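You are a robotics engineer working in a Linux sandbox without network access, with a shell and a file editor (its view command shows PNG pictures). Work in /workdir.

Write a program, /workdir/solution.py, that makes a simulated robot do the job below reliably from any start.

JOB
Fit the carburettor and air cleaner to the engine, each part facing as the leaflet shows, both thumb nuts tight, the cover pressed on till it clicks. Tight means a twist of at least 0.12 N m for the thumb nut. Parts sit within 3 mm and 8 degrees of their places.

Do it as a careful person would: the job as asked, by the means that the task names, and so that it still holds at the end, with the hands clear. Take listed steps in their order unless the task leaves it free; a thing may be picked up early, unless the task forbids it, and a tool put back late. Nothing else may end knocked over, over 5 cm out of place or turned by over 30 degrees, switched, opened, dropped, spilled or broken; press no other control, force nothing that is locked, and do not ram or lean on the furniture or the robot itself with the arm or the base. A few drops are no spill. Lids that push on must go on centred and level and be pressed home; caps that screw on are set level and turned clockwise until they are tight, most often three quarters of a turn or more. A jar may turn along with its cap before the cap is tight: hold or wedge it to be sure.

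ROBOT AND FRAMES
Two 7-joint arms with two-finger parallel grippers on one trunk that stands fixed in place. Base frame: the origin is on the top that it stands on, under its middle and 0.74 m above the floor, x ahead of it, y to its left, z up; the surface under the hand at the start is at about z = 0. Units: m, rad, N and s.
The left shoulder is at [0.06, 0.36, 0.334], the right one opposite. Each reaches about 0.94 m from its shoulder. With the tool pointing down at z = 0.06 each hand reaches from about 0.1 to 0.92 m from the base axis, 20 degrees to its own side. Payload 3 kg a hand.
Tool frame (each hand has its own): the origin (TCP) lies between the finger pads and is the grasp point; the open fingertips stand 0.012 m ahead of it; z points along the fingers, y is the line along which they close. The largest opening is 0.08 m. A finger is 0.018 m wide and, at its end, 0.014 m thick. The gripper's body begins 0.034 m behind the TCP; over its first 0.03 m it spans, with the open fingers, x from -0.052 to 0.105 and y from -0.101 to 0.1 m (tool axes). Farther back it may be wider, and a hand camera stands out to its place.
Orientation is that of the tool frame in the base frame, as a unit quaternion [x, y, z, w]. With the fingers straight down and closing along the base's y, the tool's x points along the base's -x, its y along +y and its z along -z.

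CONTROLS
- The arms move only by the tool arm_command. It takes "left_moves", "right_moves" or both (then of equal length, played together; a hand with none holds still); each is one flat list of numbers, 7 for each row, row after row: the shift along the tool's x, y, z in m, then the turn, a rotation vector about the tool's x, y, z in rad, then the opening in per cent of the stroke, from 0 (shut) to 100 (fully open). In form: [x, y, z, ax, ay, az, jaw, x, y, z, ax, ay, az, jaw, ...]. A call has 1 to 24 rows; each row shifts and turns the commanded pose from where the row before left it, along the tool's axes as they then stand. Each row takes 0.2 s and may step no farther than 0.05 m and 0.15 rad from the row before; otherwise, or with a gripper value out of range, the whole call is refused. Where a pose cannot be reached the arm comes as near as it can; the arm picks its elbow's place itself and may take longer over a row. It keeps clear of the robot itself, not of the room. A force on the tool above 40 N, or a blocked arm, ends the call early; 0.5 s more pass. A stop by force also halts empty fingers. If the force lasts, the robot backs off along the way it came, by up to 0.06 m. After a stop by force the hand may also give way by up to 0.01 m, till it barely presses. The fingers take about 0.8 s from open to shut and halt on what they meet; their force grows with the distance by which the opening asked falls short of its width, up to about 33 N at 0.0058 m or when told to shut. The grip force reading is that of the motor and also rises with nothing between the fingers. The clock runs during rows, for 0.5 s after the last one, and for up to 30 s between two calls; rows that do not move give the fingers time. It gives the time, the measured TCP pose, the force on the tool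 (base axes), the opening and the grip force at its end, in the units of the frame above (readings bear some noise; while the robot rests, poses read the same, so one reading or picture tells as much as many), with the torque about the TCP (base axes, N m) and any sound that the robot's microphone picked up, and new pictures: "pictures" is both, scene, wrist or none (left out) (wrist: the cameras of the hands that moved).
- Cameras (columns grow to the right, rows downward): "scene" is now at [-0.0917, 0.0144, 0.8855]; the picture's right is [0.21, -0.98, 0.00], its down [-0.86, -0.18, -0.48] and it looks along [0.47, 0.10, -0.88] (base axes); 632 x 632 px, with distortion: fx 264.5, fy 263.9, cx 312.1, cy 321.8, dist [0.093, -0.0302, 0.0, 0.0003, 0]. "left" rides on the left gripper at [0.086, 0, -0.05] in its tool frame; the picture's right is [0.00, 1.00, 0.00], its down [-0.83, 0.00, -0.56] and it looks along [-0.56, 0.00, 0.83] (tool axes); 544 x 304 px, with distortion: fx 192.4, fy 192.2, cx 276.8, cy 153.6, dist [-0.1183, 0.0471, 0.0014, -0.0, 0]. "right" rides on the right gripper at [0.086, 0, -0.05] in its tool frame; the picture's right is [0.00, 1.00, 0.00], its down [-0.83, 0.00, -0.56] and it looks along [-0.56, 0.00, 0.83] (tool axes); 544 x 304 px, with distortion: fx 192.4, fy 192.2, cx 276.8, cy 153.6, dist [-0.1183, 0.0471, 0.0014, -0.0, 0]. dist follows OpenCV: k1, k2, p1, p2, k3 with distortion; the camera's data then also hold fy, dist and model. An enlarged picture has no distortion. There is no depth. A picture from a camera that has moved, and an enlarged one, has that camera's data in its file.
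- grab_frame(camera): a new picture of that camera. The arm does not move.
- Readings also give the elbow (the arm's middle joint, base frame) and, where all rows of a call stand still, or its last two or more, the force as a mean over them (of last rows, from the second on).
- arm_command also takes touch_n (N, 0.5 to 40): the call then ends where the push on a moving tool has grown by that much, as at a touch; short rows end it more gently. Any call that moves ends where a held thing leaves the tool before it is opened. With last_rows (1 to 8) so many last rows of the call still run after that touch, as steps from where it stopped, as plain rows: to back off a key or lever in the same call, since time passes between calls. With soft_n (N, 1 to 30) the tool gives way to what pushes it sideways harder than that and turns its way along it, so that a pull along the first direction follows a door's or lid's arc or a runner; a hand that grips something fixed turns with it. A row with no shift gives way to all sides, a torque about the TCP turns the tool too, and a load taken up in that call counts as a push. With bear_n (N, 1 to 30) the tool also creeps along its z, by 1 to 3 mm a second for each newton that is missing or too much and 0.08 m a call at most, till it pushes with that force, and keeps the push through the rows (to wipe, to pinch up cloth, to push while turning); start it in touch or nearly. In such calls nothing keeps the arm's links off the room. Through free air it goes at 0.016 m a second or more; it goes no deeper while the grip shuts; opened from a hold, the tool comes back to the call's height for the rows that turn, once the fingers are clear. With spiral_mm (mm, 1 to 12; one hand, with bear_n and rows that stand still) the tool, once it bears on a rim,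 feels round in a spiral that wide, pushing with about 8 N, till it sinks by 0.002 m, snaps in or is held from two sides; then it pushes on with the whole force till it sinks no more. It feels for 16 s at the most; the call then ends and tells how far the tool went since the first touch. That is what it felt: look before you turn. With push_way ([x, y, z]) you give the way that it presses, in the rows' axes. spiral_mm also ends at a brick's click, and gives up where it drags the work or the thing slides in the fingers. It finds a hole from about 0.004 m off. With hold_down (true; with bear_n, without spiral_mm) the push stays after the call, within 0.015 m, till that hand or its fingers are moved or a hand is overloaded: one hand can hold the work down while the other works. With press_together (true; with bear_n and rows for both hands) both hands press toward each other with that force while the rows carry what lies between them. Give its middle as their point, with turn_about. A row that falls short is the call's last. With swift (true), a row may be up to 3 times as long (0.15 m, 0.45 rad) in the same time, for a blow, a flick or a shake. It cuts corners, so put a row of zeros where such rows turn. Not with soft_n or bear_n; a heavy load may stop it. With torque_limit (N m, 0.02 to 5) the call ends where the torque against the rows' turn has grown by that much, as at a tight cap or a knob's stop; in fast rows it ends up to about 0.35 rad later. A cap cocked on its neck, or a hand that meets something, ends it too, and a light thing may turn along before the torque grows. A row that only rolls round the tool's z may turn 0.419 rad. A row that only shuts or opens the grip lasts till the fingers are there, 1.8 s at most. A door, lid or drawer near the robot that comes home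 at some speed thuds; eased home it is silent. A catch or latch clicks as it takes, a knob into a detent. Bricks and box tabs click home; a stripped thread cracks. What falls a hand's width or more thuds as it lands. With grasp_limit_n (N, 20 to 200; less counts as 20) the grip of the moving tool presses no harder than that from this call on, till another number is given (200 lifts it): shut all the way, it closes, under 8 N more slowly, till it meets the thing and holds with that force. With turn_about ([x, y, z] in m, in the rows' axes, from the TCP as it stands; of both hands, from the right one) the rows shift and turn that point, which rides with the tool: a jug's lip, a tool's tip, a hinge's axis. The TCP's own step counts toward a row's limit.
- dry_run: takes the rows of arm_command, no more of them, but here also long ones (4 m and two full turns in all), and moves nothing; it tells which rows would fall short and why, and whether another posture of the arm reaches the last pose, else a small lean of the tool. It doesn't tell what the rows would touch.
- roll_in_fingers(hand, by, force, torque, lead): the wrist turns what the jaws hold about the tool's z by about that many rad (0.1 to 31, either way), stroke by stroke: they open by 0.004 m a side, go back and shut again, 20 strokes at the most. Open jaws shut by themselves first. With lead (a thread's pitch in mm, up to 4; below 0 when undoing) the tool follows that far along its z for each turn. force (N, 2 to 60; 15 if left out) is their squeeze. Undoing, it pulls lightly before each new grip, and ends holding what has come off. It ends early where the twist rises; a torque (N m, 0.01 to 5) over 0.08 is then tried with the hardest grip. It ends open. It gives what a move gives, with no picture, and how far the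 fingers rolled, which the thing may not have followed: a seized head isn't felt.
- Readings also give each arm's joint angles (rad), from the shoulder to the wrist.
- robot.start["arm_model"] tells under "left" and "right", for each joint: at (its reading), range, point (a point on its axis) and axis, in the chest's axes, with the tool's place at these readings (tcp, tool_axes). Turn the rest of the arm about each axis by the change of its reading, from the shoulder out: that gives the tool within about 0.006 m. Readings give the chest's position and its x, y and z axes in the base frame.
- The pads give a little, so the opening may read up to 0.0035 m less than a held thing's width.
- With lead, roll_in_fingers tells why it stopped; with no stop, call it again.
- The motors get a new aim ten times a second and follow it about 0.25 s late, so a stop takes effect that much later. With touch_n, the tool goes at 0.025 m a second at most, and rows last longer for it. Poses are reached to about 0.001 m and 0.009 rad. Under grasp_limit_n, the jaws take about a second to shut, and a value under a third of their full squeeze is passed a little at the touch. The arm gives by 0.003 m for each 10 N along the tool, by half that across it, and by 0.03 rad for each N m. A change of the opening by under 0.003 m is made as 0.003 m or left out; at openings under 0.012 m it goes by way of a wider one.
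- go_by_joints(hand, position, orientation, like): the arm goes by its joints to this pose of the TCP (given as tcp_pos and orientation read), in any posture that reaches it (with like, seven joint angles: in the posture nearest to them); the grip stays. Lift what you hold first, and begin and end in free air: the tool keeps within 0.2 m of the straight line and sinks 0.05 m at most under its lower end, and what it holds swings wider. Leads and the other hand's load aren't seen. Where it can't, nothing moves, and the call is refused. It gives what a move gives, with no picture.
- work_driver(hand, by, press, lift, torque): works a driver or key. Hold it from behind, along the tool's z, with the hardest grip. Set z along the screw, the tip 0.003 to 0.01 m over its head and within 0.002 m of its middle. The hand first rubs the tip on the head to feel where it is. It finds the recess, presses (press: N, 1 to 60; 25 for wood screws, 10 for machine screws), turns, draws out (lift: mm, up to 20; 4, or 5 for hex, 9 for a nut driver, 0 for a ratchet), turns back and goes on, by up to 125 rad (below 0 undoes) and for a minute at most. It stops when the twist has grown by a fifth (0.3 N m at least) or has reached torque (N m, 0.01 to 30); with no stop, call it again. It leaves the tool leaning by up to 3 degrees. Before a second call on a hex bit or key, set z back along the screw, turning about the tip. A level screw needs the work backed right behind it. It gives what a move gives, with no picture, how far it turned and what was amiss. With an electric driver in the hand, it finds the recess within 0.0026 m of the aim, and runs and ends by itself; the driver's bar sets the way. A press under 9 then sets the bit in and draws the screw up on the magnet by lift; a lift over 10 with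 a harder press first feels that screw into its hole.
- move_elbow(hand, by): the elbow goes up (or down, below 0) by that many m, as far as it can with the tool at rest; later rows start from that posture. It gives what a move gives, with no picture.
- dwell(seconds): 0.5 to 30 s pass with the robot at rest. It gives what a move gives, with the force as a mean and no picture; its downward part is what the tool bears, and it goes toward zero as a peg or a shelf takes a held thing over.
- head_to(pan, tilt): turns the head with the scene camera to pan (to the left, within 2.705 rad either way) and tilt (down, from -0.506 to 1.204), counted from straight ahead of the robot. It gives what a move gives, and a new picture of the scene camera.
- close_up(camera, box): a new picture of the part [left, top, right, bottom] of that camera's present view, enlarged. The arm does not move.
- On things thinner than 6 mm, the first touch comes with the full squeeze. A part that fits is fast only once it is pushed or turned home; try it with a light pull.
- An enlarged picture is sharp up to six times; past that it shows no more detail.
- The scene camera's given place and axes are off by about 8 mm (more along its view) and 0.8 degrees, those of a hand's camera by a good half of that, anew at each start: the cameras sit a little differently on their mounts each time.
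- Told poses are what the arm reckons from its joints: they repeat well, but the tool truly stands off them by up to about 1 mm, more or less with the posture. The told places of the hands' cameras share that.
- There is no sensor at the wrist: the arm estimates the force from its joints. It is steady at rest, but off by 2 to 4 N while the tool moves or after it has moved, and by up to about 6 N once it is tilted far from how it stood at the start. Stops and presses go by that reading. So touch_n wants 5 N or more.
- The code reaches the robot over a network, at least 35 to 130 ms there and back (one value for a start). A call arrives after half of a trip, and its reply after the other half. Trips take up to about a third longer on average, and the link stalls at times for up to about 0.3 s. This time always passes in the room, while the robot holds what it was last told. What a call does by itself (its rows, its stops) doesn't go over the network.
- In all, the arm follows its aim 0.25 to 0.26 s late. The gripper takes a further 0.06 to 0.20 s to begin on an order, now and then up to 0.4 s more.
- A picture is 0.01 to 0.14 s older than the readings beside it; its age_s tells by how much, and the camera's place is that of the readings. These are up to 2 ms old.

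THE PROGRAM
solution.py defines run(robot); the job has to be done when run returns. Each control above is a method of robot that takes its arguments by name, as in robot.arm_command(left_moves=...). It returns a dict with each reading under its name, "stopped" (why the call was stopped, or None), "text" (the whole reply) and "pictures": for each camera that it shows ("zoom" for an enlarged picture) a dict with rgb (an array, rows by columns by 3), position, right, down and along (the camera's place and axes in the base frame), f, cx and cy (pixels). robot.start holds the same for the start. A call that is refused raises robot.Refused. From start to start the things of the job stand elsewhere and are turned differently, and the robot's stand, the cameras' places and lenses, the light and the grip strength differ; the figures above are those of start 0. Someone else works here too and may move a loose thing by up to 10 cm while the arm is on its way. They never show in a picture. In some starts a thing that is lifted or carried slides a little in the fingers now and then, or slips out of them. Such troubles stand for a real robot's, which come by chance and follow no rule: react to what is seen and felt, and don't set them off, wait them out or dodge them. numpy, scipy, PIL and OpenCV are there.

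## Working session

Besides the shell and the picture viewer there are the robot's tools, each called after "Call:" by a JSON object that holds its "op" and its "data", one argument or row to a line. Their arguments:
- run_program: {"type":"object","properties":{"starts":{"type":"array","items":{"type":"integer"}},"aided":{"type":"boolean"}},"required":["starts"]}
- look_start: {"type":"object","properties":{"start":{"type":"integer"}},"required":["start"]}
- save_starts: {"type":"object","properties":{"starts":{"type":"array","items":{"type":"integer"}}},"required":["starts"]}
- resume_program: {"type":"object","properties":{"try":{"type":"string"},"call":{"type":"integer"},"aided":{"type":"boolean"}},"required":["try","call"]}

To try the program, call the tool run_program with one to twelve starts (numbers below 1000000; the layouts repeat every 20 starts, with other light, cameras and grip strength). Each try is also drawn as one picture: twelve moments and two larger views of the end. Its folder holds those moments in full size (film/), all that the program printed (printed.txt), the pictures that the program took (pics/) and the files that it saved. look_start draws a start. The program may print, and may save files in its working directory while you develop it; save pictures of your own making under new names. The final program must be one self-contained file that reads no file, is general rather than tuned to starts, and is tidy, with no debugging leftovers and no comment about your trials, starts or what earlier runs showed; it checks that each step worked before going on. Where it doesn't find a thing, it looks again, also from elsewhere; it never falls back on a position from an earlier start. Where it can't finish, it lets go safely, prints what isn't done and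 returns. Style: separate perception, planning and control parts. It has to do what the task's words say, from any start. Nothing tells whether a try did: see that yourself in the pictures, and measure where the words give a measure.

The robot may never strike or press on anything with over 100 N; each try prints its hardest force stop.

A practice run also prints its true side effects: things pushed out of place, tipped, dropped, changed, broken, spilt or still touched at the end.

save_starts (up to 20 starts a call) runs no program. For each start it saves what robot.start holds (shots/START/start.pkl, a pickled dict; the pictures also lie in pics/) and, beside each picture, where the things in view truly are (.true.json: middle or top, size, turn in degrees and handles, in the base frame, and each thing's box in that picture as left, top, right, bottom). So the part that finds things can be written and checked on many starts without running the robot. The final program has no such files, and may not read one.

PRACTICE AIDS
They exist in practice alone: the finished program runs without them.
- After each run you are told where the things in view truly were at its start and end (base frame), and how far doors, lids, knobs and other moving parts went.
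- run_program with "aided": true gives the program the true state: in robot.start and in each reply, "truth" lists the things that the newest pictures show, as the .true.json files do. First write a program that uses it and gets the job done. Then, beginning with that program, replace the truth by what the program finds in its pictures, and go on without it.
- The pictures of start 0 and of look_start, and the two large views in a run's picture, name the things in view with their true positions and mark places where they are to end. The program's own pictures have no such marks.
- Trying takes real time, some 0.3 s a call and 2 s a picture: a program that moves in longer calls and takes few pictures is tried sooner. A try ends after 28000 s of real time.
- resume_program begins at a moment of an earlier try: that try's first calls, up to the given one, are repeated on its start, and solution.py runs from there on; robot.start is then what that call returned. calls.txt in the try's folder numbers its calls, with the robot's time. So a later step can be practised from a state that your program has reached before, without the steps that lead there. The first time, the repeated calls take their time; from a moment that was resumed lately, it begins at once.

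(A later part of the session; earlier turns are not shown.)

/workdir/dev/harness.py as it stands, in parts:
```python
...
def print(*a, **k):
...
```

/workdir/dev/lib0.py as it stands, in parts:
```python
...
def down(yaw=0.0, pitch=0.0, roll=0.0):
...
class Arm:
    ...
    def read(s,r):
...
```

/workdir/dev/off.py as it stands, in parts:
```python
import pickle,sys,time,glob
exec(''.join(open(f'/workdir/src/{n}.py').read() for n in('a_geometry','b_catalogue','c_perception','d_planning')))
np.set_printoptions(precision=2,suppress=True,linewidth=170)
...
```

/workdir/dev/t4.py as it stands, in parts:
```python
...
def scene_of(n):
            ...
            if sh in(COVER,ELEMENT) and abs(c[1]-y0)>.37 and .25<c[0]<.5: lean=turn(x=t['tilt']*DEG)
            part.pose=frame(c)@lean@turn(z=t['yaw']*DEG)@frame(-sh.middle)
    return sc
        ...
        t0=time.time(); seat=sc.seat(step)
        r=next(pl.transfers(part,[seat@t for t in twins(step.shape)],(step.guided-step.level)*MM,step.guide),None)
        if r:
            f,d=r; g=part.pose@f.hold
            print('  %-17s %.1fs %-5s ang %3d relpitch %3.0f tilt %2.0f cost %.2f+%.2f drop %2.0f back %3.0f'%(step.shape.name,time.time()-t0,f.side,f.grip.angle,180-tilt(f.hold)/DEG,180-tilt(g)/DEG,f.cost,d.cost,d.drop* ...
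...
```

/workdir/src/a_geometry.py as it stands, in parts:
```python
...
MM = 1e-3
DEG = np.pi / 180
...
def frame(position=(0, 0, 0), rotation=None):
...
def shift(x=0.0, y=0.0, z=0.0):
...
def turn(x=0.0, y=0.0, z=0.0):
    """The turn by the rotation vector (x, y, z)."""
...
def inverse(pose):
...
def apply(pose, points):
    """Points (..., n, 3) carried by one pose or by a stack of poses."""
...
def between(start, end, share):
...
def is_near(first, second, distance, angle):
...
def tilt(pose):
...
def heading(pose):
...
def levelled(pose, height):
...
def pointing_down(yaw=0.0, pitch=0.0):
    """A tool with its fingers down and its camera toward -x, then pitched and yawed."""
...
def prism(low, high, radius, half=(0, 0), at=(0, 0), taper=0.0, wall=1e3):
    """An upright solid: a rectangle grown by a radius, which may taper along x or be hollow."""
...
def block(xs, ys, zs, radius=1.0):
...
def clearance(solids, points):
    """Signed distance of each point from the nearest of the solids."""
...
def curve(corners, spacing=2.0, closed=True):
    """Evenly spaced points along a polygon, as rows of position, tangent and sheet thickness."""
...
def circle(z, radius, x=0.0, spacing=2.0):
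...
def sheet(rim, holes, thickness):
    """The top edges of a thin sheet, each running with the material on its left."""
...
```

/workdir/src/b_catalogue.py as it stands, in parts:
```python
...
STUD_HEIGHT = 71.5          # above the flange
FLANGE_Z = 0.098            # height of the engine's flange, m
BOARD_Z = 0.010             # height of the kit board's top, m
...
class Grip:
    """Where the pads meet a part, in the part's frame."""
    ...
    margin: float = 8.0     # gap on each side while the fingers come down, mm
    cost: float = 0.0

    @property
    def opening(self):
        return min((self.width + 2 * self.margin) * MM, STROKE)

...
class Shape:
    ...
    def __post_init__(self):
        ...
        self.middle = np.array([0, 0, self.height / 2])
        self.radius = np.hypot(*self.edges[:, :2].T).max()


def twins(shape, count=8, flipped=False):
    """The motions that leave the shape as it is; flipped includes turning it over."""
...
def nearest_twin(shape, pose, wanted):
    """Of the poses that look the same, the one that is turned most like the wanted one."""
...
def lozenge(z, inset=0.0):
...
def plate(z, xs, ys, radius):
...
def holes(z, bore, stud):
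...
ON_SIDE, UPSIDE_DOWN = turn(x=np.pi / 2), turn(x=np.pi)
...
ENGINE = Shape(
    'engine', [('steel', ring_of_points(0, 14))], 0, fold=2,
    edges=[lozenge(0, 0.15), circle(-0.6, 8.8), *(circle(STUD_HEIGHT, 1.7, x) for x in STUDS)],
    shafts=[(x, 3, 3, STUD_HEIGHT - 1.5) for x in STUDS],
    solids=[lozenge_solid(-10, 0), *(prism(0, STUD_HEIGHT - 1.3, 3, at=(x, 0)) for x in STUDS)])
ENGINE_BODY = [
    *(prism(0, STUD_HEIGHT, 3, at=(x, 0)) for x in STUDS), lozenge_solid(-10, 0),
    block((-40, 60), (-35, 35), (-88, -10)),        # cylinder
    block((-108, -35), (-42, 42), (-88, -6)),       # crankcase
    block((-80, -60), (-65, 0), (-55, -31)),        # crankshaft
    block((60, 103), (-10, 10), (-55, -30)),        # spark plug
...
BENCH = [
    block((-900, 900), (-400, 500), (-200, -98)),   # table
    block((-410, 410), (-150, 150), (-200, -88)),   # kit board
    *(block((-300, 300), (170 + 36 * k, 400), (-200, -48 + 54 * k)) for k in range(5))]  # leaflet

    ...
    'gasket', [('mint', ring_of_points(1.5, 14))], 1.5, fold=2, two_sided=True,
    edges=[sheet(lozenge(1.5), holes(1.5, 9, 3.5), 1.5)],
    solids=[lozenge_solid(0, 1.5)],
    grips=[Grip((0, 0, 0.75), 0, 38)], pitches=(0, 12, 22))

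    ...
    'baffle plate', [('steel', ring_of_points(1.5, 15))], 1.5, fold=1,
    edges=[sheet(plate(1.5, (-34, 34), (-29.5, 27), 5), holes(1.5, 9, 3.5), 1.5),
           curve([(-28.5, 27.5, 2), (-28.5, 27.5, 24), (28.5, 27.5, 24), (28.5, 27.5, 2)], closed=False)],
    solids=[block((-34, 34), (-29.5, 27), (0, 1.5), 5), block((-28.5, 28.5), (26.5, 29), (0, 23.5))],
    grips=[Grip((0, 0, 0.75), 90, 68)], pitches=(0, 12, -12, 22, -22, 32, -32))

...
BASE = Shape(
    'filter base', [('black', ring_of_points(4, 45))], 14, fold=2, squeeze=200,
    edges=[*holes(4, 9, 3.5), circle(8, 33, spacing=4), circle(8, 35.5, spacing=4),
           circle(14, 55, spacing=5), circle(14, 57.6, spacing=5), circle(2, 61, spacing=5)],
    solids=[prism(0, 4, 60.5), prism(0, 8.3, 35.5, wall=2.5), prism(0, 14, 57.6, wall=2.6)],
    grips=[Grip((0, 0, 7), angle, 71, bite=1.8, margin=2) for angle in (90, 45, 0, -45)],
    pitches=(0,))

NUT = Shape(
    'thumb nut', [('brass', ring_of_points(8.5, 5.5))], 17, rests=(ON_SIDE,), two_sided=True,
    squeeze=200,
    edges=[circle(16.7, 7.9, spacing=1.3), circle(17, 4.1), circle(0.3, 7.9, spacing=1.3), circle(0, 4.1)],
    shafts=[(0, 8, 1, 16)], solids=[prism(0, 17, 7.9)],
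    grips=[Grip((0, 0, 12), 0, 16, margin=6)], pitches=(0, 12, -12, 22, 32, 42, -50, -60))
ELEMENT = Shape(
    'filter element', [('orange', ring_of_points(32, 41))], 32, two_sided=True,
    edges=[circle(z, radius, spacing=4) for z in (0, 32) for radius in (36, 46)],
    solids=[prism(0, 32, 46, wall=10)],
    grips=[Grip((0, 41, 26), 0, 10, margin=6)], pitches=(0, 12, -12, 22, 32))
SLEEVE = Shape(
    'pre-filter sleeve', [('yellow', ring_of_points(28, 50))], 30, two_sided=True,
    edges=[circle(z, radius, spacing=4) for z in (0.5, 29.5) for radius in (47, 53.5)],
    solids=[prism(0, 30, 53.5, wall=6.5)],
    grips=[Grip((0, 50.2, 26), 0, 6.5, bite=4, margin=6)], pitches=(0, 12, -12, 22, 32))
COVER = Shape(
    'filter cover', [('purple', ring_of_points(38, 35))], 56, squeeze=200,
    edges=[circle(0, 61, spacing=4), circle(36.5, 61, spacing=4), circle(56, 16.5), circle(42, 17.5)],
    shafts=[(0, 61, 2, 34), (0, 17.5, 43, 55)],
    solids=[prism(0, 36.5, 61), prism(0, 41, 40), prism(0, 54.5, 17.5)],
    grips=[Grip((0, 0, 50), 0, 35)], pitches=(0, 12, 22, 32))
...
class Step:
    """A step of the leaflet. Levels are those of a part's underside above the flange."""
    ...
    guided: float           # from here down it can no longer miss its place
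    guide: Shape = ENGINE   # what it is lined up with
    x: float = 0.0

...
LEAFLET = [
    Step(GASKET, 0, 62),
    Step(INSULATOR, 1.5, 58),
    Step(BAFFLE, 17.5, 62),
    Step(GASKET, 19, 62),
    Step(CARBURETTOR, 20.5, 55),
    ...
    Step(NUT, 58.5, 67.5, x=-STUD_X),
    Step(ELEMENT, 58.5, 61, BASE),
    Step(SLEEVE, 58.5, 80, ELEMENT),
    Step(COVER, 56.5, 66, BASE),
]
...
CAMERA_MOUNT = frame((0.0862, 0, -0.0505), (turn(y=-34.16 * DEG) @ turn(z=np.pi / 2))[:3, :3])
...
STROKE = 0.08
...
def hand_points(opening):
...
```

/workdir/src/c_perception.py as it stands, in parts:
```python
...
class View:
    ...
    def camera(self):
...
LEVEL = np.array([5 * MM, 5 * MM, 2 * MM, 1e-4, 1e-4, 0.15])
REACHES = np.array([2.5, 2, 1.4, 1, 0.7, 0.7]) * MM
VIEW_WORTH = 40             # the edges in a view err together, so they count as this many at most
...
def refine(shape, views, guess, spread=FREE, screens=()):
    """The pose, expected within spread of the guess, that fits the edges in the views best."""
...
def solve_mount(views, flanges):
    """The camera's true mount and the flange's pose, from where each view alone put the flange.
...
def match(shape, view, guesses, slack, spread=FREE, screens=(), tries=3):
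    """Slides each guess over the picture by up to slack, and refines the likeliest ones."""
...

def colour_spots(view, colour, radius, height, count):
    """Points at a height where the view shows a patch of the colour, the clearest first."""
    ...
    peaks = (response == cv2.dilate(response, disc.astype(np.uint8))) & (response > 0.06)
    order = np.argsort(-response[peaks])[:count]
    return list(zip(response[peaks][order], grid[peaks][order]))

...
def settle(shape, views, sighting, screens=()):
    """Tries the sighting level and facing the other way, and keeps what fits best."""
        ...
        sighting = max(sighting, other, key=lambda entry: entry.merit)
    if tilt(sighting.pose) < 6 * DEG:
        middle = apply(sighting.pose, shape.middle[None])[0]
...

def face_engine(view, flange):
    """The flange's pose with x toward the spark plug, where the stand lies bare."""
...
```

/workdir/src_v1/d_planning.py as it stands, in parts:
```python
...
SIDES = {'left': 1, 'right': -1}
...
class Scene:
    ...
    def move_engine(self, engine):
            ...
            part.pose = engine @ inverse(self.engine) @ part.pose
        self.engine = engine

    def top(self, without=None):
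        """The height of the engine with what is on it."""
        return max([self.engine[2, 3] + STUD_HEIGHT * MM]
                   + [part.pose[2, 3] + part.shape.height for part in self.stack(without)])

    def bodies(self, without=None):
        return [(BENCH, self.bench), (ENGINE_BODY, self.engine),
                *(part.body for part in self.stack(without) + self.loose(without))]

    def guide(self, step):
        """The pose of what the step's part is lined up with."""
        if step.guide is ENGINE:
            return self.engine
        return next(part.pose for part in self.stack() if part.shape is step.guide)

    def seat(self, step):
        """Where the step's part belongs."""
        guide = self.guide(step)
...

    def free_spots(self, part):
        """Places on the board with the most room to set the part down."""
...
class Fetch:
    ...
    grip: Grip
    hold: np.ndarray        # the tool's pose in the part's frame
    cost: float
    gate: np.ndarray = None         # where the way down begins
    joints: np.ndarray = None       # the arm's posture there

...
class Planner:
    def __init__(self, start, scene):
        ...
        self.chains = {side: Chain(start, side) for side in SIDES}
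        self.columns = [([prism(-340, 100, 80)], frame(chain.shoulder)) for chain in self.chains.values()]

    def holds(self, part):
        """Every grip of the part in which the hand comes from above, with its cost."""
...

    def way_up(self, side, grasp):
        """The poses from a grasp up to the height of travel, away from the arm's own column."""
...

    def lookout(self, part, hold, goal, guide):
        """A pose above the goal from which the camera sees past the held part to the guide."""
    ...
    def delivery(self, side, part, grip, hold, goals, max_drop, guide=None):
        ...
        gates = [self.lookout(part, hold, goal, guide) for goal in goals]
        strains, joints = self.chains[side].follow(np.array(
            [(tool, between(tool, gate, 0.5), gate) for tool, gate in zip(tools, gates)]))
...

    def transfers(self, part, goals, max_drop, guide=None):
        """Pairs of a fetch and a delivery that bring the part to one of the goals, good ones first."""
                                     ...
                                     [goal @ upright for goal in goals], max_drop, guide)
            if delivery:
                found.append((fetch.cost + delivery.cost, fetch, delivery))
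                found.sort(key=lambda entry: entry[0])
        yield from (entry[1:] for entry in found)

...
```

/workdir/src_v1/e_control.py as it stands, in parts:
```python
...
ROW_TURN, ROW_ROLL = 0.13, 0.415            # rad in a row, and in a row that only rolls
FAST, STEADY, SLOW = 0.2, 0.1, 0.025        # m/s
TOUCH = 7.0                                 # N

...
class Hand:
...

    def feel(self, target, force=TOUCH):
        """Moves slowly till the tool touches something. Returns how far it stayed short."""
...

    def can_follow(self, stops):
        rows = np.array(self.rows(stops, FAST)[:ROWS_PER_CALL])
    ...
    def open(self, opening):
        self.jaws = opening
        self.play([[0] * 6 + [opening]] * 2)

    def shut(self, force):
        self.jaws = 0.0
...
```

View /workdir/pics/a.png

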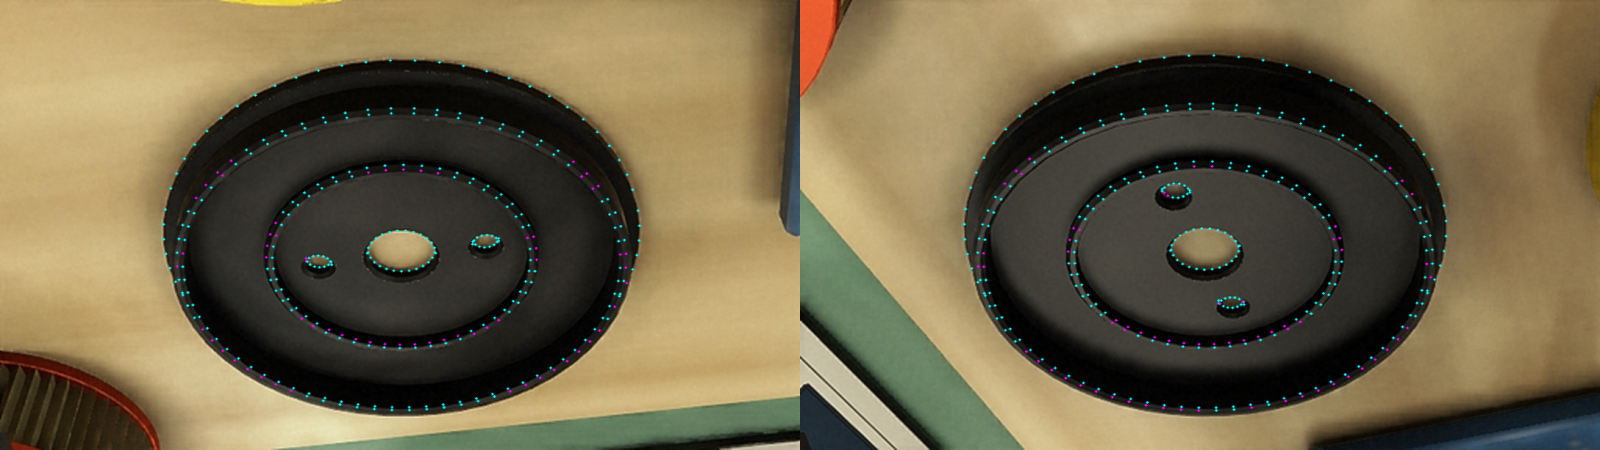

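```bash
cd /workdir && python3 - <<'EOF'
def sub(path, old, new):
    s=open(path).read()
    assert s.count(old)==1, (path, s.count(old), old)
    open(path,'w').write(s.replace(old,new))
def span(path, a, b, new):
    s=open(path).read(); i=s.index(a); j=s.index(b,i) if b else len(s)
    open(path,'w').write(s[:i]+new+s[j:])
B,C,D,E,F=('src/%s.py'%n for n in('b_catalogue','c_perception','d_planning','e_control','f_job'))
sub(B,'sheet(lozenge(1.5), holes(1.5, 9, 3.5), 1.5)','sheet(lozenge(1.5, 0.05), holes(1.5, 9, 3.55), 0.9)')
sub(B,"grips=[Grip((0, 0, 0.75), 0, 38)], pitches=(0, 12, 22))","grips=[Grip((0, 0, 0.75), 0, 38), Grip((0, 0, 1.5), 0, 38, bite=0, bottoms=True, cost=2)],\n    pitches=(0, 12, 22))")
sub(B,'sheet(plate(1.5, (-34, 34), (-29.5, 27), 5), holes(1.5, 9, 3.5), 1.5)','sheet(plate(1.5, (-33.9, 33.9), (-29.6, 26.8), 5), holes(1.5, 9, 3.5), 0.8)')
sub(B,'curve([(-28.5, 27.5, 2), (-28.5, 27.5, 24), (28.5, 27.5, 24), (28.5, 27.5, 2)], closed=False)','curve([(-28.8, 27, 2), (-28.8, 27, 24.3), (28.8, 27, 24.3), (28.8, 27, 2)], closed=False)')
sub(B,"grips=[Grip((0, 0, 0.75), 90, 68)], pitches","grips=[Grip((0, 0, 0.75), 90, 68), Grip((0, 0, 1.5), 90, 68, bite=0, bottoms=True, cost=2)],\n    pitches")
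span(B,"    edges=[*holes(4, 9, 3.5), circle(8, 33","    pitches=(0,))",'''    edges=[sheet(circle(3.3, 61, spacing=5), holes(3.3, 8.9, 3.45), 2.2),
           circle(7, 33, spacing=4), circle(7, 34.8, spacing=4),
           circle(12.7, 54.5, spacing=5), circle(12.7, 56.4, spacing=5)],
    solids=[prism(0, 3.5, 60.8), prism(0, 7.2, 35, wall=2), prism(0, 12.9, 56.8, wall=2.4)],
    grips=[Grip((0, 0, 7), angle, 70, bite=1.8, margin=2.8, bottoms=True) for angle in (90, 45, 0, -45)],
''')
sub(B,'''    cost: float = 0.0

    @property
    def opening''','''    bottoms: bool = False   # whether the fingertips go on down till they touch
    cost: float = 0.0

    @property
    def opening''')
sub(B,'circle(56, 16.5), circle(42, 17.5)]','circle(56, 16.3), circle(42, 17.5)]')
sub(B,'''    guide: Shape = ENGINE   # what it is lined up with
''','')
sub(B,'''    Step(ELEMENT, 58.5, 61, BASE),
    Step(SLEEVE, 58.5, 80, ELEMENT),
    Step(COVER, 56.5, 66, BASE),''','''    Step(ELEMENT, 58.5, 60.5),
    Step(SLEEVE, 58.5, 80),
    Step(COVER, 56.5, 66),''')
sub(B,'''        self.radius = np.hypot(*self.edges[:, :2].T).max()
''','''        self.radius = np.hypot(*self.edges[:, :2].T).max()
        self.hull = np.vstack([self.edges[::3, :3], self.edges[::3, :3] * [1, 1, 0]])
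''')
sub(B,'''    block((-410, 410), (-150, 150), (-200, -88)),   # kit board
    *(block((-300, 300), (170 + 36 * k, 400), (-200, -48 + 54 * k)) for k in range(5))]  # leaflet''',
'''    block((-410, 410), (-150, 150), (-200, -88))]   # kit board
LEAFLET_STAND = [block((-300, 300), (170 + 36 * k, 400), (-200, -48 + 54 * k)) for k in range(5)]''')

# perception
sub(C,"REACHES = ","STANDING = np.array([5 * MM, 5 * MM, 0.3 * MM, 1e-4, 1e-4, 0.1])\nSLIDING = np.array([0.7 * MM, 0.7 * MM, 5 * MM, 0.05, 0.05, 0.03])\nCLAMPED = np.array([0.25 * MM, 0.25 * MM, 0.4 * MM, 0.01, 0.01, 0.01])\nREACHES = ")
sub(C,"def colour_spots(view, colour, radius, height, count):","def colour_spots(view, colour, radius, height):")
sub(C,'''    order = np.argsort(-response[peaks])[:count]
    return list(zip(response[peaks][order], grid[peaks][order]))''','''    return list(grid[peaks][np.argsort(-response[peaks])])''')
sub(C,"    if tilt(sighting.pose) < 6 * DEG:","    if tilt(sighting.pose) < 12 * DEG:")
sub(C,'''def face_engine(''','''def lift_onto_bench(shape, view, pose, bench):
    """The pose drawn toward the camera till the part is no longer sunk in the bench."""
    sight = view.camera[:3, 3] - pose[:3, 3]
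    sunk = -clearance(BENCH, apply(inverse(bench) @ pose, shape.hull)).min()
    return frame(sight / sight[2] * max(sunk, 0)) @ pose


def face_engine(''')

# planning
span(D,"    def bodies(self","    def free_spots",'''    def bodies(self, without=None):
        return [(BENCH + LEAFLET_STAND, self.bench), (ENGINE_BODY, self.engine),
                *(part.body for part in self.stack(without) + self.loose(without))]

    def assembly(self, without=None):
        return assembly(tuple(part.step for part in self.stack(without)))

    def seat(self, step):
        """Where the step's part belongs."""
        return self.engine @ step.seat

''')
sub(D,'''    hold: np.ndarray        # the tool's pose in the part's frame
    cost: float
    gate: np.ndarray = None         # where the way down begins
    joints: np.ndarray = None       # the arm's posture there''','''    ideal: np.ndarray       # the tool's pose in the part's frame, if nothing is in the way
    hold: np.ndarray        # and raised clear of what is
    gate: np.ndarray        # where the way down begins
    joints: np.ndarray      # the arm's posture there
    cost: float''')
span(D,"    def way_up(","    def lookout(",'''    def clear_hold(self, part, grip, ideal):
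        """The hold, raised as little as keeps the open hand off everything, and its cost; or None."""
        others, points = self.scene.bodies(part) + self.columns, hand_points(grip.opening)
        for lift in np.arange(0, 1 if grip.bottoms else grip.bite - 0.5, 1.5) * MM:
            grasp = shift(z=lift) @ part.pose @ ideal
            room = least_clearance(others, apply(grasp, points), 8 * MM)
            if room > 0.8 * MM and least_clearance([part.body], apply(grasp, points), MM) > 0.4 * MM:
                return inverse(part.pose) @ grasp, 60 * (8 * MM - room) + 100 * lift
        return None

    def way_up(self, side, grasp):
        """The poses from a grasp up to the height of travel, away from the arms' columns."""
        hover = grasp @ shift(z=-HOVER)
        spot = hover[:2, 3]
        for other, chain in self.chains.items():
            reach = spot - chain.shoulder[:2]
            spot = chain.shoulder[:2] + reach * max(1, (0.33 if other == side else 0.28) / np.linalg.norm(reach))
        gate = frame((*spot, max(CRUISE, hover[2, 3])), grasp[:3, :3])
        return [grasp, grasp @ shift(z=-NEAR), hover, between(hover, gate, 0.33), between(hover, gate, 0.67), gate]

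    def fetches(self, part):
        """The ways to pick the part up, the best first."""
        others = self.scene.bodies(part) + self.columns
        clear = [(grip, ideal, found[0], cost + found[1]) for grip, ideal, cost in self.holds(part)
                 if (found := self.clear_hold(part, grip, ideal))]
        for wrists in ((0.0,), (2.5, -2.5)) if clear else ():
            fetches = []
            for side, chain in self.chains.items():
                routes = np.array([self.way_up(side, part.pose @ hold) for _, _, hold, _ in clear])
                far = abs(part.pose[1, 3] - chain.shoulder[1])
                for (*way, cost), route, strain, joints in zip(clear, routes, *chain.follow(routes, wrists)):
                    if np.isfinite(strain):
                        fetches.append((Fetch(side, *way, route[-1], joints, cost + strain + 2.5 * far), route))
            for fetch, route in sorted(fetches, key=lambda entry: entry[0].cost):
                points = hand_points(fetch.grip.opening)
                if all(least_clearance(others, apply(pose, points), margin) >= margin
                       for pose, margin in zip(route[1:], np.array([2, 10, 15, 15, 15]) * MM)):
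                    yield fetch

''')
span(D,"    def lookout(","        strains, joints = self.chains[side].follow",'''    def lookout(self, part, hold, goal):
        """A pose above the goal from which the camera sees past the held part to what is there."""
        tool = shift(z=self.scene.top(part) + GATE - goal[2, 3]) @ goal @ hold
        eye = (tool @ CAMERA_MOUNT)[:3, 3]
        back = np.r_[tool[:2, 0] / np.linalg.norm(tool[:2, 0]), 0]
        sight = apply(tool @ inverse(hold), part.shape.hull) - eye
        shadow = eye + sight * ((self.scene.top(part) - eye[2]) / np.minimum(sight[:, 2:], -0.02))
        overlap = ((shadow - goal[:3, 3]) @ back).max() + max(part.shape.radius, ENGINE.radius)
        return frame(-back * np.clip(overlap, 0, 0.1)) @ tool

    def delivery(self, side, part, grip, hold, goals, max_drop):
        """The best way to bring the part, held like this, to one of the goals; or None."""
        if hold[2, 2] > 0:
            goals = [goal @ twins(part.shape, 1, flipped=True)[-1] for goal in goals]
        bodies = self.scene.bodies(part) + self.columns
        tools = [goal @ hold for goal in goals]
        gates = [self.lookout(part, hold, goal) for goal in goals]
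''')
span(D,"    def transfers(","            if delivery:",'''    def transfers(self, part, goals, max_drop):
        """The fetches after which the part can be brought to one of the goals, good ones first."""
        found = []
        for fetch in self.fetches(part):
            while found and (len(found) > 3 or found[0][0] <= fetch.cost):
                yield found.pop(0)[1]
            delivery = self.delivery(fetch.side, part, fetch.grip, fetch.hold, goals, max_drop)
''')
sub(D,"found.append((fetch.cost + delivery.cost, fetch, delivery))","found.append((fetch.cost + delivery.cost, fetch))")
sub(D,"yield from (entry[1:] for entry in found)","yield from (fetch for _, fetch in found)")

# control
sub(E,"FAST, STEADY, SLOW = 0.2, 0.1, 0.025        # m/s\nTOUCH = 7.0                                 # N",
      "FAST, STEADY, SLOW, CREEP = 0.2, 0.1, 0.025, 0.012      # m/s\nTOUCH, NUDGE, PRESS = 7.0, 11.0, 38.0                   # N")
span(E,"    def feel(","    def can_follow",'''    def feel(self, target, force=TOUCH, speed=SLOW):
        """Moves slowly till the tool touches something. Returns how far it stayed short."""
        self.play(self.rows([target], speed), touch_n=force)
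        return np.linalg.norm(self.pose[:3, 3] - target[:3, 3])

''')
sub(E,'''    def shut(self, force):''','''    def rest(self):
        self.play([[0] * 6 + [self.jaws]] * 2)

    def shut(self, force):''')
sub(E,'''        self.jaws = opening
        self.play([[0] * 6 + [opening]] * 2)''','''        self.jaws = opening
        self.rest()''')
EOF
cat > src/f_job.py <<'EOF'


# =============================================================================
# The job
# =============================================================================

ATTEMPTS = 8
STROKE_TURN, STROKES = 10 * ROW_ROLL, 18
NUT_RUN = 6.5 * MM          # how far above its seat a nut meets the thread
# Where else to try a part that lands on a rim: along the camera's line of sight, then across it.
PROBES = np.array([(0, 0), (-1.3, 0), (1.3, 0), (0, -1.3), (0, 1.3), (-2.6, 0), (2.6, 0)]) * MM


class GiveUp(Exception):
    """The job cannot be finished."""


def is_sure(sighting):
    return sighting.support > 0.6 and sighting.merit > 0.75


@dataclass
class Load:
    """The part in the working hand."""
    part: Part
    grip: Grip
    hold: np.ndarray        # the tool's pose in the part's frame
    tries: int = 0          # how often it has been offered to the engine


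class Job:
    def __init__(self, robot):
        self.scene = Scene()
        self.planner = Planner(robot.start, self.scene)
        self.hands = {side: Hand(robot, side) for side in SIDES}
        self.hand = None            # the one at work
        self.way_out = []           # poses that lead it back up to free air
        self.load = None
        self.calibrated, self.parked, self.done = set(), set(), []

    def run(self):
        self.find_engine()
        self.search(self.scene.parts)
        for step in LEAFLET:
            self.fit(step)
            self.done.append(step)

    def stand_down(self):
        """Puts down what is in the hand and lifts the hand clear."""
        try:
            if self.load:
                self.recover()
            if self.load:
                self.set_down()
            self.withdraw()
        except (Setback, GiveUp) as why:
            print(f'Could not clear the hand: {why}.')

    # ---- getting about ------------------------------------------------------

    def withdraw(self):
        way = [pose for pose in self.way_out if pose[2, 3] > self.hand.pose[2, 3]]
        for stops, speed in ((way[:1], STEADY), (way[1:], FAST)):
            if stops:
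                self.hand.glide(*stops, speed=speed)
        self.way_out = []

    def go(self, hand, pose):
        joints = self.planner.chains[hand.side].posture(pose)
        return joints is not None and hand.travel(pose, joints)

    def park(self, side):
        if side not in self.parked:
            self.go(self.hands[side], shift(0.3, 0.66 * SIDES[side], 0.38) @ pointing_down(0.9 * SIDES[side]))
            self.parked.add(side)

    def take_turn(self, side):
        """Puts one hand to work, with the other out of its way."""
        self.withdraw()
        self.park(next(other for other in SIDES if other != side))
        self.parked.discard(side)
        self.hand = self.hands[side]
        if side not in self.calibrated and self.scene.engine is not None:
            self.calibrate()
        return self.hand

    # ---- looking ------------------------------------------------------------

    def overview(self, side, x, y):
        """The whole picture of a hand's camera from high over a place on the bench, or None."""
        hand = self.take_turn(side)
        return hand.look() if self.go(hand, shift(x, y, 0.42) @ pointing_down(0, 0.35)) else None

    def look_at(self, shape, pose, margin):
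        return self.hand.look(apply(pose, shape.hull), margin)

    def screens(self):
        """What may hide the engine from the camera, apart from the fingers."""
        return [(self.load.part.shape.solids, self.hand.pose @ inverse(self.load.hold))] if self.load else []

    def find_engine(self):
        scene, shape = self.scene, self.scene.assembly()
        for side, y in (('right', -0.1), ('left', 0.1), ('right', -0.3), ('left', 0.3)):
            view = self.overview(side, 0.365, y)
            for spot in colour_spots(view, 'blue', 0.11, 0.02)[:2] if view else ():
                spot[2] = FLANGE_Z
                if not self.go(self.hand, self.planner.viewpoint(side, spot, 0.34)):
                    continue
                sighting = identify(shape, self.hand.look(spot, 0.07 + shape.radius), spot, 0.07)
                if is_sure(sighting):
                    scene.move_engine(face_engine(self.hand.look(spot, 0.18), levelled(sighting.pose, FLANGE_Z)))
                    return
        raise GiveUp('the engine is not to be seen')

    def calibrate(self):
        """Finds how the camera sits on the hand, from views of the flange from several sides."""
        hand, engine, shape = self.hand, self.scene.engine, self.scene.assembly()
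        target = engine[:3, 3] + (0, 0, STUD_HEIGHT * MM / 2)
        views, flanges = [], []
        for distance, yaw, pitch, angle in ((0.34, 0, 0.35, 12), (0.21, -75, 0, 38), (0.22, 0, -0.1, 32),
                                            (0.21, 105, 0, 38), (0.24, 20, 0.3, 52), (0.26, -40, 0.1, 30),
                                            (0.26, 60, 0.1, 30)):
            if len(views) == 5:
                break
            if self.go(hand, self.planner.viewpoint(hand.side, target, distance, yaw * DEG, pitch, angle * DEG)):
                view = self.look_at(shape, engine, 0.025)
                sighting = match(shape, view, [engine @ turn(z=a) for a in (-0.06, 0, 0.06)], 0.03)
                if is_sure(sighting):
                    views.append(view)
                    flanges.append(sighting.pose)
        if len(views) < 3:
            raise GiveUp(f'the {hand.side} camera does not make out the flange')
        hand.mount, flange, _ = solve_mount(views, flanges)
        self.scene.move_engine(nearest_twin(ENGINE, levelled(flange, FLANGE_Z), engine))
        self.calibrated.add(hand.side)

    def search(self, parts):
        """Looks over the bench, from one place after another, till the parts are found."""
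        middle = self.scene.bench[1, 3]
        for x, y in ((0.365, -0.24), (0.365, 0.24), (0.33, 0.05), (0.33, -0.05), (0.33, 0.42), (0.33, -0.42),
                     (0.45, -0.15), (0.45, 0.15)):
            missing = [part for part in parts if part.pose is None]
            if not missing:
                return
            view = self.overview('left' if y > 0 else 'right', x, middle + y)
            for part in sorted(missing, key=lambda part: -part.shape.radius) if view else ():
                self.seek(part, view)

    def seek(self, part, overview):
        """Zooms in on the patches of the part's colour till one of them is the part."""
        shape, scene = part.shape, self.scene
        taken = [(LEAFLET_STAND, scene.bench), *scene.bodies()[1:], *self.planner.plinths]
        spots = [spot for spot in colour_spots(overview, shape.colours[0][0], 0.9 * shape.radius + 2 * MM,
                                               BOARD_Z + max(shape.height / 2, 8 * MM))
                 if abs(spot[1] - overview.camera[1, 3]) < 0.33 and least_clearance(taken, spot[None]) > 3 * MM]
        for spot in spots[:3]:
            slack = 0.008 + shape.radius / 2
            view = self.hand.look(spot, shape.radius + slack)
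            sighting = identify(shape, view, spot, slack)
            middle = apply(sighting.pose, shape.middle[None])
            if is_sure(sighting) and all(np.linalg.norm(other.middle - middle) > shape.radius
                                         for other in scene.loose() if other.shape is shape):
                part.pose = lift_onto_bench(shape, view, sighting.pose, scene.bench)
                return

    def sight_engine(self):
        """Measures again where the engine stands."""
        shape, engine = self.scene.assembly(), self.scene.engine
        sighting = match(shape, self.look_at(shape, engine, 0.008), [engine], 0.008, STANDING, self.screens())
        if sighting.support < 0.6:
            self.set_down()
            self.find_engine()
            raise Setback('the engine was not where it had been')
        trust = 0.4 if is_near(sighting.pose, engine, 1.5 * MM, 2 * DEG) else 1.0
        self.scene.move_engine(levelled(between(engine, sighting.pose, trust), FLANGE_Z))

    def sight_load(self):
        """Measures how the part sits in the fingers."""
        load, shape = self.load, self.load.part.shape
        pose = self.hand.pose @ inverse(load.hold)
        view = self.look_at(shape, pose, 0.008)
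        swung = [self.hand.pose @ turn(y=angle * DEG) @ inverse(load.hold) for angle in (0, -8, 8, -18, 18, -32, 32)]
        sighting = match(shape, view, swung[:1], 0.004)
        if sighting.support < 0.8:
            sighting = max(sighting, match(shape, view, swung, 0.012), key=lambda entry: entry.merit)
        if not is_sure(sighting):
            load.tries += 1
            raise Setback('it is not in the fingers as it should be')
        seen = nearest_twin(shape, sighting.pose, pose)
        if is_near(seen, pose, 1.2 * MM, 2.5 * DEG):
            seen = refine(shape, [view], pose, CLAMPED).pose
        load.hold = inverse(seen) @ self.hand.pose

    def sight_seated(self, part):
        """How far above its seat the part lies, or None if it is not seen there."""
        shape, seat = part.shape, self.scene.seat(part.step)
        screens = [(self.scene.assembly(part).solids, self.scene.engine)]
        guesses = [shift(z=rise * MM) @ seat for rise in (0, 6, 12, 20, 30, 40, 50)]
        for yaw in (None, -50, 50):
            if yaw is None or self.go(self.hand, self.planner.viewpoint(
                    self.hand.side, part.middle, 0.17 + shape.radius, yaw * DEG, 0, 40 * DEG)):
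                view = self.hand.look(apply(np.array(guesses)[[0, 2]], shape.hull).reshape(-1, 3), 0.008)
                sighting = max((refine(shape, [view], guess, SLIDING, screens) for guess in guesses[:2]),
                               key=lambda entry: entry.merit)
                if sighting.support < 0.8:
                    other = match(shape, view, guesses, 0.004, SLIDING, screens)
                    sighting = max(sighting, other, key=lambda entry: entry.merit)
                if is_sure(sighting) and sighting.colour > 0.15:
                    return sighting.pose
        return None

    # ---- the steps ----------------------------------------------------------

    def fit(self, step):
        for attempt in range(ATTEMPTS):
            try:
                if attempt:
                    self.recover()
                return self.attempt(step)
            except Setback as setback:
                print(f'{step.shape.name}: {setback}')
        raise GiveUp(f'the {step.shape.name} would not go on')

    def attempt(self, step):
        spare = [part for part in self.scene.parts if part.shape is step.shape and part.step in (None, step)]
        part = self.load.part if self.load else min(spare, key=lambda part: (not part.step, part.pose is None))
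        if not part.step:
            if not self.load:
                self.fetch(part, step)
            self.insert(step)
        pose = self.sight_seated(part)
        if pose is None:
            part.step = part.pose = None
            raise Setback('it is not on the engine')
        if step.shape is NUT:
            self.tighten(part, pose)
        elif not is_near(pose, self.scene.seat(step), 2.5 * MM, 6 * DEG):
            print('NOT SEATED')

    def recover(self):
        """Finds out whether the part is still in the hand, and lifts the hand clear."""
        if self.load:
            self.hand.rest()
            if not self.is_gripping(self.load.grip):
                self.load.part.pose, self.load = None, None
        if not self.load and self.hand.jaws == 0:
            self.hand.open(self.hand.opening + 8 * MM)
        self.withdraw()

    def goals(self, step):
        """The poses in which the step's part may be seated, and how far it may slide there alone."""
        return [self.scene.seat(step) @ twin for twin in twins(step.shape)], (step.guided - step.level) * MM

    def fetch(self, part, step):
        self.search([part])
        if part.pose is None:
            raise GiveUp(f'the {part.shape.name} is not to be found')
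        for fetch in self.planner.transfers(part, *self.goals(step)):
            if self.approach(part, fetch):
                return self.pick(part, fetch)
        self.inspect(part)
        raise Setback('there is no way to take hold of it')

    def inspect(self, part):
        """Takes a close look at a loose part."""
        hand = self.take_turn('left' if part.pose[1, 3] > self.scene.bench[1, 3] else 'right')
        pose, part.pose = part.pose, None
        for pitch in (0.1, 0.35, 0.6):
            if self.go(hand, self.planner.viewpoint(hand.side, pose[:3, 3], 0.33, 0, pitch)):
                sighting = track(part.shape, self.look_at(part.shape, pose, 0.02), pose, 0.015)
                part.pose = sighting.pose if is_sure(sighting) else None
                return

    def approach(self, part, fetch):
        """Takes the hand to the top of the way down. Returns whether the arm can go all of it."""
        hand = self.take_turn(fetch.side)
        grasp = part.pose @ fetch.hold
        return hand.travel(fetch.gate, fetch.joints) and hand.can_follow([grasp @ shift(z=-HOVER), grasp])

    def pick(self, part, fetch):
        hand, shape, grip, planned, views = self.hand, part.shape, fetch.grip, part.pose, []
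        hand.jaws = grip.opening
        for back, speed in ((HOVER, FAST), (NEAR, STEADY)):
            self.way_out.insert(0, hand.aim)
            hand.glide(part.pose @ fetch.hold @ shift(z=-back), speed=speed)
            views.append(self.look_at(shape, part.pose, 0.015))
            sighting = track(shape, views[-1], part.pose, 0.012)
            if not is_sure(sighting):
                part.pose = None
                raise Setback('it is no longer where it was')
            if len(views) > 1 and is_near(sighting.pose, part.pose, 3 * MM, 8 * DEG):
                sighting = settle(shape, views, refine(shape, views, sighting.pose))
            part.pose = nearest_twin(shape, sighting.pose, planned)
            clear = self.planner.clear_hold(part, grip, fetch.ideal)
            if not clear or not is_near(part.pose, planned, 0.015, 12 * DEG):
                raise Setback('it lies otherwise than it seemed')
        grasp = part.pose @ clear[0]
        hand.glide(grasp @ shift(z=-0.8 * NEAR), speed=SLOW)
        hand.feel(grasp @ shift(z=5 * MM * grip.bottoms))
        if (inverse(grasp) @ hand.pose)[2, 3] < -2.5 * MM:
            raise Setback('the fingers touched something on the way down')
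        # The fingers centre the part between them.
        hold = inverse(part.pose) @ hand.pose @ shift(y=(inverse(hand.pose) @ grasp)[1, 3])
        hand.shut(shape.squeeze)
        if not self.is_gripping(grip):
            raise Setback('the fingers did not close on it')
        self.load = Load(part, grip, hold)
        self.withdraw()

    def is_gripping(self, grip):
        return max(grip.width - 5, 1) < self.hand.opening / MM < grip.width + 2.5

    def deliver(self, goals, max_drop):
        """Takes the load to the top of the way down to one of the goals. Returns that way, or None."""
        load = self.load
        delivery = self.planner.delivery(self.hand.side, load.part, load.grip, load.hold, goals, max_drop)
        return delivery if delivery and self.hand.travel(delivery.gate, delivery.joints) else None

    def set_down(self):
        """Puts the load on a free spot of the board."""
        hand, load = self.hand, self.load
        self.withdraw()
        delivery = self.deliver(self.scene.free_spots(load.part), 8 * MM)
        if not delivery:
            raise GiveUp(f'there is no room to put the {load.part.shape.name} down')
        tool = shift(z=delivery.drop) @ delivery.goal @ load.hold
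        self.way_out = [shift(z=HOVER) @ tool, delivery.gate]
        hand.glide(self.way_out[0], shift(z=NEAR) @ tool)
        hand.feel(shift(z=-3 * MM) @ tool)
        hand.open(load.grip.release)
        load.part.pose, self.load = delivery.goal, None
        self.withdraw()

    def insert(self, step):
        hand, scene, load = self.hand, self.scene, self.load
        part = load.part
        delivery = load.tries < 2 and self.deliver(*self.goals(step))
        if not delivery:
            self.set_down()
            raise Setback('it needs a fresh grip')
        self.sight_load()
        self.sight_engine()
        goal = nearest_twin(part.shape, scene.seat(step), delivery.goal)
        entry = shift(z=scene.top() + ENTRY - goal[2, 3]) @ goal
        self.way_out = [shift(z=0.03) @ entry @ load.hold, delivery.gate]
        hand.glide(self.way_out[0], shift(z=0.004) @ entry @ load.hold)
        load.tries += 1
        if not self.lower(step, goal, entry[2, 3], delivery.drop):
            raise Setback('it does not find its place')
        if part.shape is COVER:
            self.press_cover()
        hand.open(load.grip.release)
        self.load, part.step, part.pose = None, step, scene.seat(step)
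        self.withdraw()

    def lower(self, step, goal, height, drop):
        """Lowers the load from a height, a little aside after each miss. Returns whether it went on."""
        hand, load, shape = self.hand, self.load, step.shape
        guided = FLANGE_Z + step.guided * MM
        for probe in PROBES:
            self.sight_load()
            aside = frame(turn(z=heading(hand.pose))[:3, :2] @ probe) @ goal
            above = shift(z=height - goal[2, 3]) @ aside @ load.hold
            hand.glide(above, speed=SLOW)
            bottom = goal[2, 3] + drop - (0 if drop else 3 * MM)
            for level, speed in ((max(height - 0.014, bottom), CREEP), (bottom, SLOW)):
                hand.feel(shift(z=level - height) @ above, NUDGE, speed)
                if hand.stopped:
                    break
            level = (hand.pose @ inverse(load.hold) @ frame(shape.middle))[2, 3] - shape.height / 2
            if level < guided + MM * bool(drop) or not self.is_gripping(load.grip):
                return True
            height = min(height, level + ENTRY)
            hand.glide(shift(z=height - level) @ hand.aim, speed=SLOW)
        return False

    def press_cover(self):
        hand = self.hand
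        hand.feel(shift(z=-0.025) @ hand.aim, PRESS, CREEP)

    def tighten(self, part, nut):
        hand, chain = self.hand, self.planner.chains[self.hand.side]
        seat = self.scene.seat(part.step)
        reach = seat[:2, 3] - chain.shoulder[:2]
        tool = frame(seat[:3, 3] + (0, 0, NUT.height + 2 * MM)) @ pointing_down(np.arctan2(reach[1], reach[0]))
        gate = shift(z=0.07) @ tool
        if not self.go(hand, gate):
            raise Setback('the nut is out of reach')
        hand.jaws = NUT.grips[0].release + 2 * MM
        self.way_out = [gate]
        hand.glide(shift(z=0.025) @ tool)
        nut = match(NUT, self.look_at(NUT, nut, 0.008), [levelled(nut, nut[2, 3])], 0.003, LEVEL).pose
        tool[:2, 3] = (nut[:2, 3] + seat[:2, 3]) / 2
        hand.glide(shift(z=0.022) @ tool, speed=SLOW)
        if hand.feel(tool) > 3 * MM:
            raise Setback('the fingers touched something on the way down')
        middle = (chain.low[6] + chain.high[6]) / 2
        hand.roll((middle - hand.joints[6]) * chain.roll_sense - STROKE_TURN / 2)
        heights = []
        for _ in range(STROKES):
            hand.stroke(STROKE_TURN, 1.0 * MM)
            nut = refine(NUT, [self.look_at(NUT, nut, 0.008)], nut, SCREWING).pose
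            heights.append(nut[2, 3] - seat[2, 3])
            if len(heights) > 2 and heights[-3] - heights[-1] < 0.6 * MM and heights[-1] < 2 * MM:
                return self.withdraw()
        raise Setback('it does not run down')


def run(robot):
    job = Job(robot)
    try:
        job.run()
    except (GiveUp, Setback) as why:
        job.stand_down()
        left = ', '.join(step.shape.name for step in LEAFLET[len(job.done):])
        print(f'Stopped: {why}. Not fitted: {left}.')
    else:
        print('The carburettor and the air cleaner are fitted.')
EOF
python3 - <<'EOF'
def sub(path, old, new):
    s=open(path).read()
    assert s.count(old)==1, (path, s.count(old), old)
    open(path,'w').write(s.replace(old,new))
B,C,D,E,F=('/workdir/src/%s.py'%n for n in('b_catalogue','c_perception','d_planning','e_control','f_job'))
sub(C,"REACHES = ","SCREWING = np.array([0.1 * MM, 0.1 * MM, 2 * MM, 1e-4, 1e-4, 1e-4])\nREACHES = ")
sub(D,'''        self.engine = engine

''','''        self.engine = engine
        if self.bench is None:
            self.bench = engine

''')
sub(D,'''        self.columns = [([prism(-340, 100, 80)], frame(chain.shoulder)) for chain in self.chains.values()]
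''','''        self.columns = [([prism(-340, 100, 80)], frame(chain.shoulder)) for chain in self.chains.values()]
        self.plinths = [([prism(-340, 100, 88)], pose) for _, pose in self.columns]
''')
sub(E,"        self.jaws = opening\n","        self.jaws = min(opening, STROKE)\n")
s=open('/workdir/dev/t4.py').read()
s=s.replace(",step.guide),None)","),None)").replace("f,d=r; g=","f=r; d=pl.delivery(f.side,part,f.grip,f.hold,[seat@t for t in twins(step.shape)],(step.guided-step.level)*MM); g=")
s=s.replace("            part.pose=frame(c)@lean@turn","            if sh is NUT and t['tilt']>60: part.pose=frame(c)@turn(z=t['yaw']*DEG)@ON_SIDE@frame(-sh.middle); continue\n            part.pose=frame(c)@lean@turn")
open('/workdir/dev/t4.py','w').write(s)
EOF
python3 dev/t4.py 0 1 2
```

```text
layout 0
  gasket            0.2s right ang   0 relpitch   0 tilt  0 cost 1.91+0.08 drop  5 back   5 [ 1.2  0.6 -0.1  1.2  0.   1.3 -0.4]
  insulator block   0.3s left  ang  90 relpitch  52 tilt 26 cost 4.39+0.05 drop  0 back  59 [ 1.5  0.7 -2.1  2.4  0.5  1.6 -0.7]
  baffle plate      0.2s left  ang  90 relpitch  12 tilt 12 cost 1.35+0.33 drop 13 back  38 [-0.6 -0.5  0.1  2.7 -0.1  1.2 -0.5]
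  gasket            0.2s left  ang   0 relpitch  22 tilt 22 cost 1.58+0.55 drop 31 back  43 [-0.2 -0.6  0.   2.8  0.4  1.1  1.2]
  carburettor       0.2s left  ang  90 relpitch   0 tilt  0 cost 0.31+0.25 drop  0 back   0 [-0.1 -0.4 -0.   2.6 -0.   1.  -2.1]
  filter base       0.2s right ang   0 relpitch   0 tilt  0 cost 0.97+0.00 drop  0 back 100 [ 0.7 -0.1  0.   2.3  0.   1.  -0.9]
  thumb nut         0.2s NONE
  thumb nut         0.5s right ang   0 relpitch   0 tilt  0 cost 1.11+0.00 drop  0 back   0 [ 1.2 -0.4  0.   2.6  0.   1.  -1. ]
  filter element    0.6s right ang   0 relpitch   0 tilt  0 cost 0.34+0.00 drop  0 back  63 [ 0.2 -0.3  0.   2.4  0.   1.  -0.9]
  pre-filter sleeve 0.7s right ang   0 relpitch   0 tilt  0 cost 0.86+0.17 drop 11 back  84 [ 0.9 -0.3  0.   2.5  0.   1.  -1.2]
  filter cover      0.4s left  ang   0 relpitch   0 tilt  7 cost 1.45+0.16 drop  0 back 100 [ 1.3  0.1 -0.   2.1 -0.1  1.  -0.9]
layout 1
  gasket            0.3s right ang   0 relpitch   0 tilt  0 cost 1.65+0.09 drop  5 back   5 [ 1.2  0.3 -0.1  1.8  0.   1.1 -0.4]
  insulator block   0.3s left  ang  27 relpitch  42 tilt 28 cost 3.49+0.38 drop 24 back  62 [-2.   0.9  2.1  2.4 -0.7  1.8  0.2]
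  baffle plate      0.3s left  ang  90 relpitch  22 tilt 22 cost 1.45+0.24 drop 11 back  53 [-0.2 -0.4  0.1  2.5 -0.   1.4 -0.2]
  gasket            0.2s left  ang   0 relpitch   0 tilt  0 cost 0.98+0.47 drop 28 back   4 [ 0.4 -0.6  0.   2.8  0.   1.  -1.2]
  carburettor       0.2s left  ang  90 relpitch   0 tilt  0 cost 0.24+0.13 drop  0 back   0 [ 0.1 -0.4  0.   2.6  0.   1.  -1.1]
  filter base       0.2s right ang   0 relpitch   0 tilt  0 cost 0.77+0.01 drop  0 back 100 [ 0.5 -0.3  0.   2.5  0.   1.  -1.1]
  thumb nut         0.5s left  ang   0 relpitch  12 tilt 12 cost 0.58+0.02 drop  0 back   0 [ 0.  -0.5 -0.   2.6 -0.   1.2  0.1]
  thumb nut         0.4s right ang   0 relpitch   0 tilt  0 cost 1.16+0.01 drop  0 back   0 [ 1.3 -0.3 -0.   2.4 -0.   1.  -0.7]
  filter element    0.4s right ang   0 relpitch   0 tilt  0 cost 0.16+0.01 drop  0 back  63 [ 0.1 -0.1  0.   2.3  0.   1.  -0.9]
  pre-filter sleeve 0.7s right ang   0 relpitch   0 tilt  0 cost 0.82+0.17 drop 11 back  84 [ 0.7 -0.5  0.   2.7  0.   1.  -1.4]
  filter cover      0.3s right ang   0 relpitch  32 tilt 32 cost 1.65+0.02 drop  0 back 100 [ 0.2 -0.3  0.   2.4  0.   1.6  0.1]
layout 2
  gasket            0.3s right ang   0 relpitch   0 tilt  0 cost 1.65+0.09 drop  5 back   5 [ 1.2  0.3 -0.1  1.8  0.   1.1 -0.4]
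  insulator block   0.3s left  ang  90 relpitch  52 tilt 31 cost 4.38+0.07 drop  0 back  59 [ 1.7  0.6 -2.1  2.4  0.5  1.7 -0.4]
  baffle plate      0.3s left  ang  90 relpitch  22 tilt 22 cost 1.45+0.24 drop 11 back  53 [-0.2 -0.4  0.1  2.5 -0.   1.4 -0.2]
  gasket            0.2s left  ang   0 relpitch   0 tilt  0 cost 0.99+0.47 drop 28 back   4 [ 0.4 -0.6  0.   2.8  0.   1.  -1.2]
  carburettor       0.2s left  ang  90 relpitch   0 tilt  0 cost 0.29+0.13 drop  0 back   0 [-0.1 -0.5  0.1  2.7  0.1  1.   0. ]
  filter base       0.2s right ang   0 relpitch   0 tilt  0 cost 0.77+0.01 drop  0 back 100 [ 0.5 -0.3  0.   2.5  0.   1.  -1.1]
  thumb nut         0.3s right ang   0 relpitch  32 tilt 32 cost 2.66+0.02 drop  0 back  19 [ 2.1 -0.2 -0.7  2.4 -0.9  0.9 -1.3]
  thumb nut         0.5s right ang   0 relpitch   0 tilt  0 cost 1.11+0.01 drop  0 back   0 [ 1.1 -0.5 -0.   2.7 -0.   1.  -0.5]
  filter element    0.6s right ang   0 relpitch   0 tilt  0 cost 0.14+0.01 drop  0 back  63 [ 0.  -0.3  0.   2.5  0.   1.  -1.3]
  pre-filter sleeve 0.8s right ang   0 relpitch   0 tilt  0 cost 1.08+0.17 drop 11 back  84 [ 1.  -0.6 -0.1  2.8 -0.1  1.  -1.7]
  filter cover      0.4s left  ang   0 relpitch   0 tilt  9 cost 1.70+0.04 drop  0 back 100 [ 1.2  0.5  0.   1.5 -0.2  1.1 -1.3]
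```

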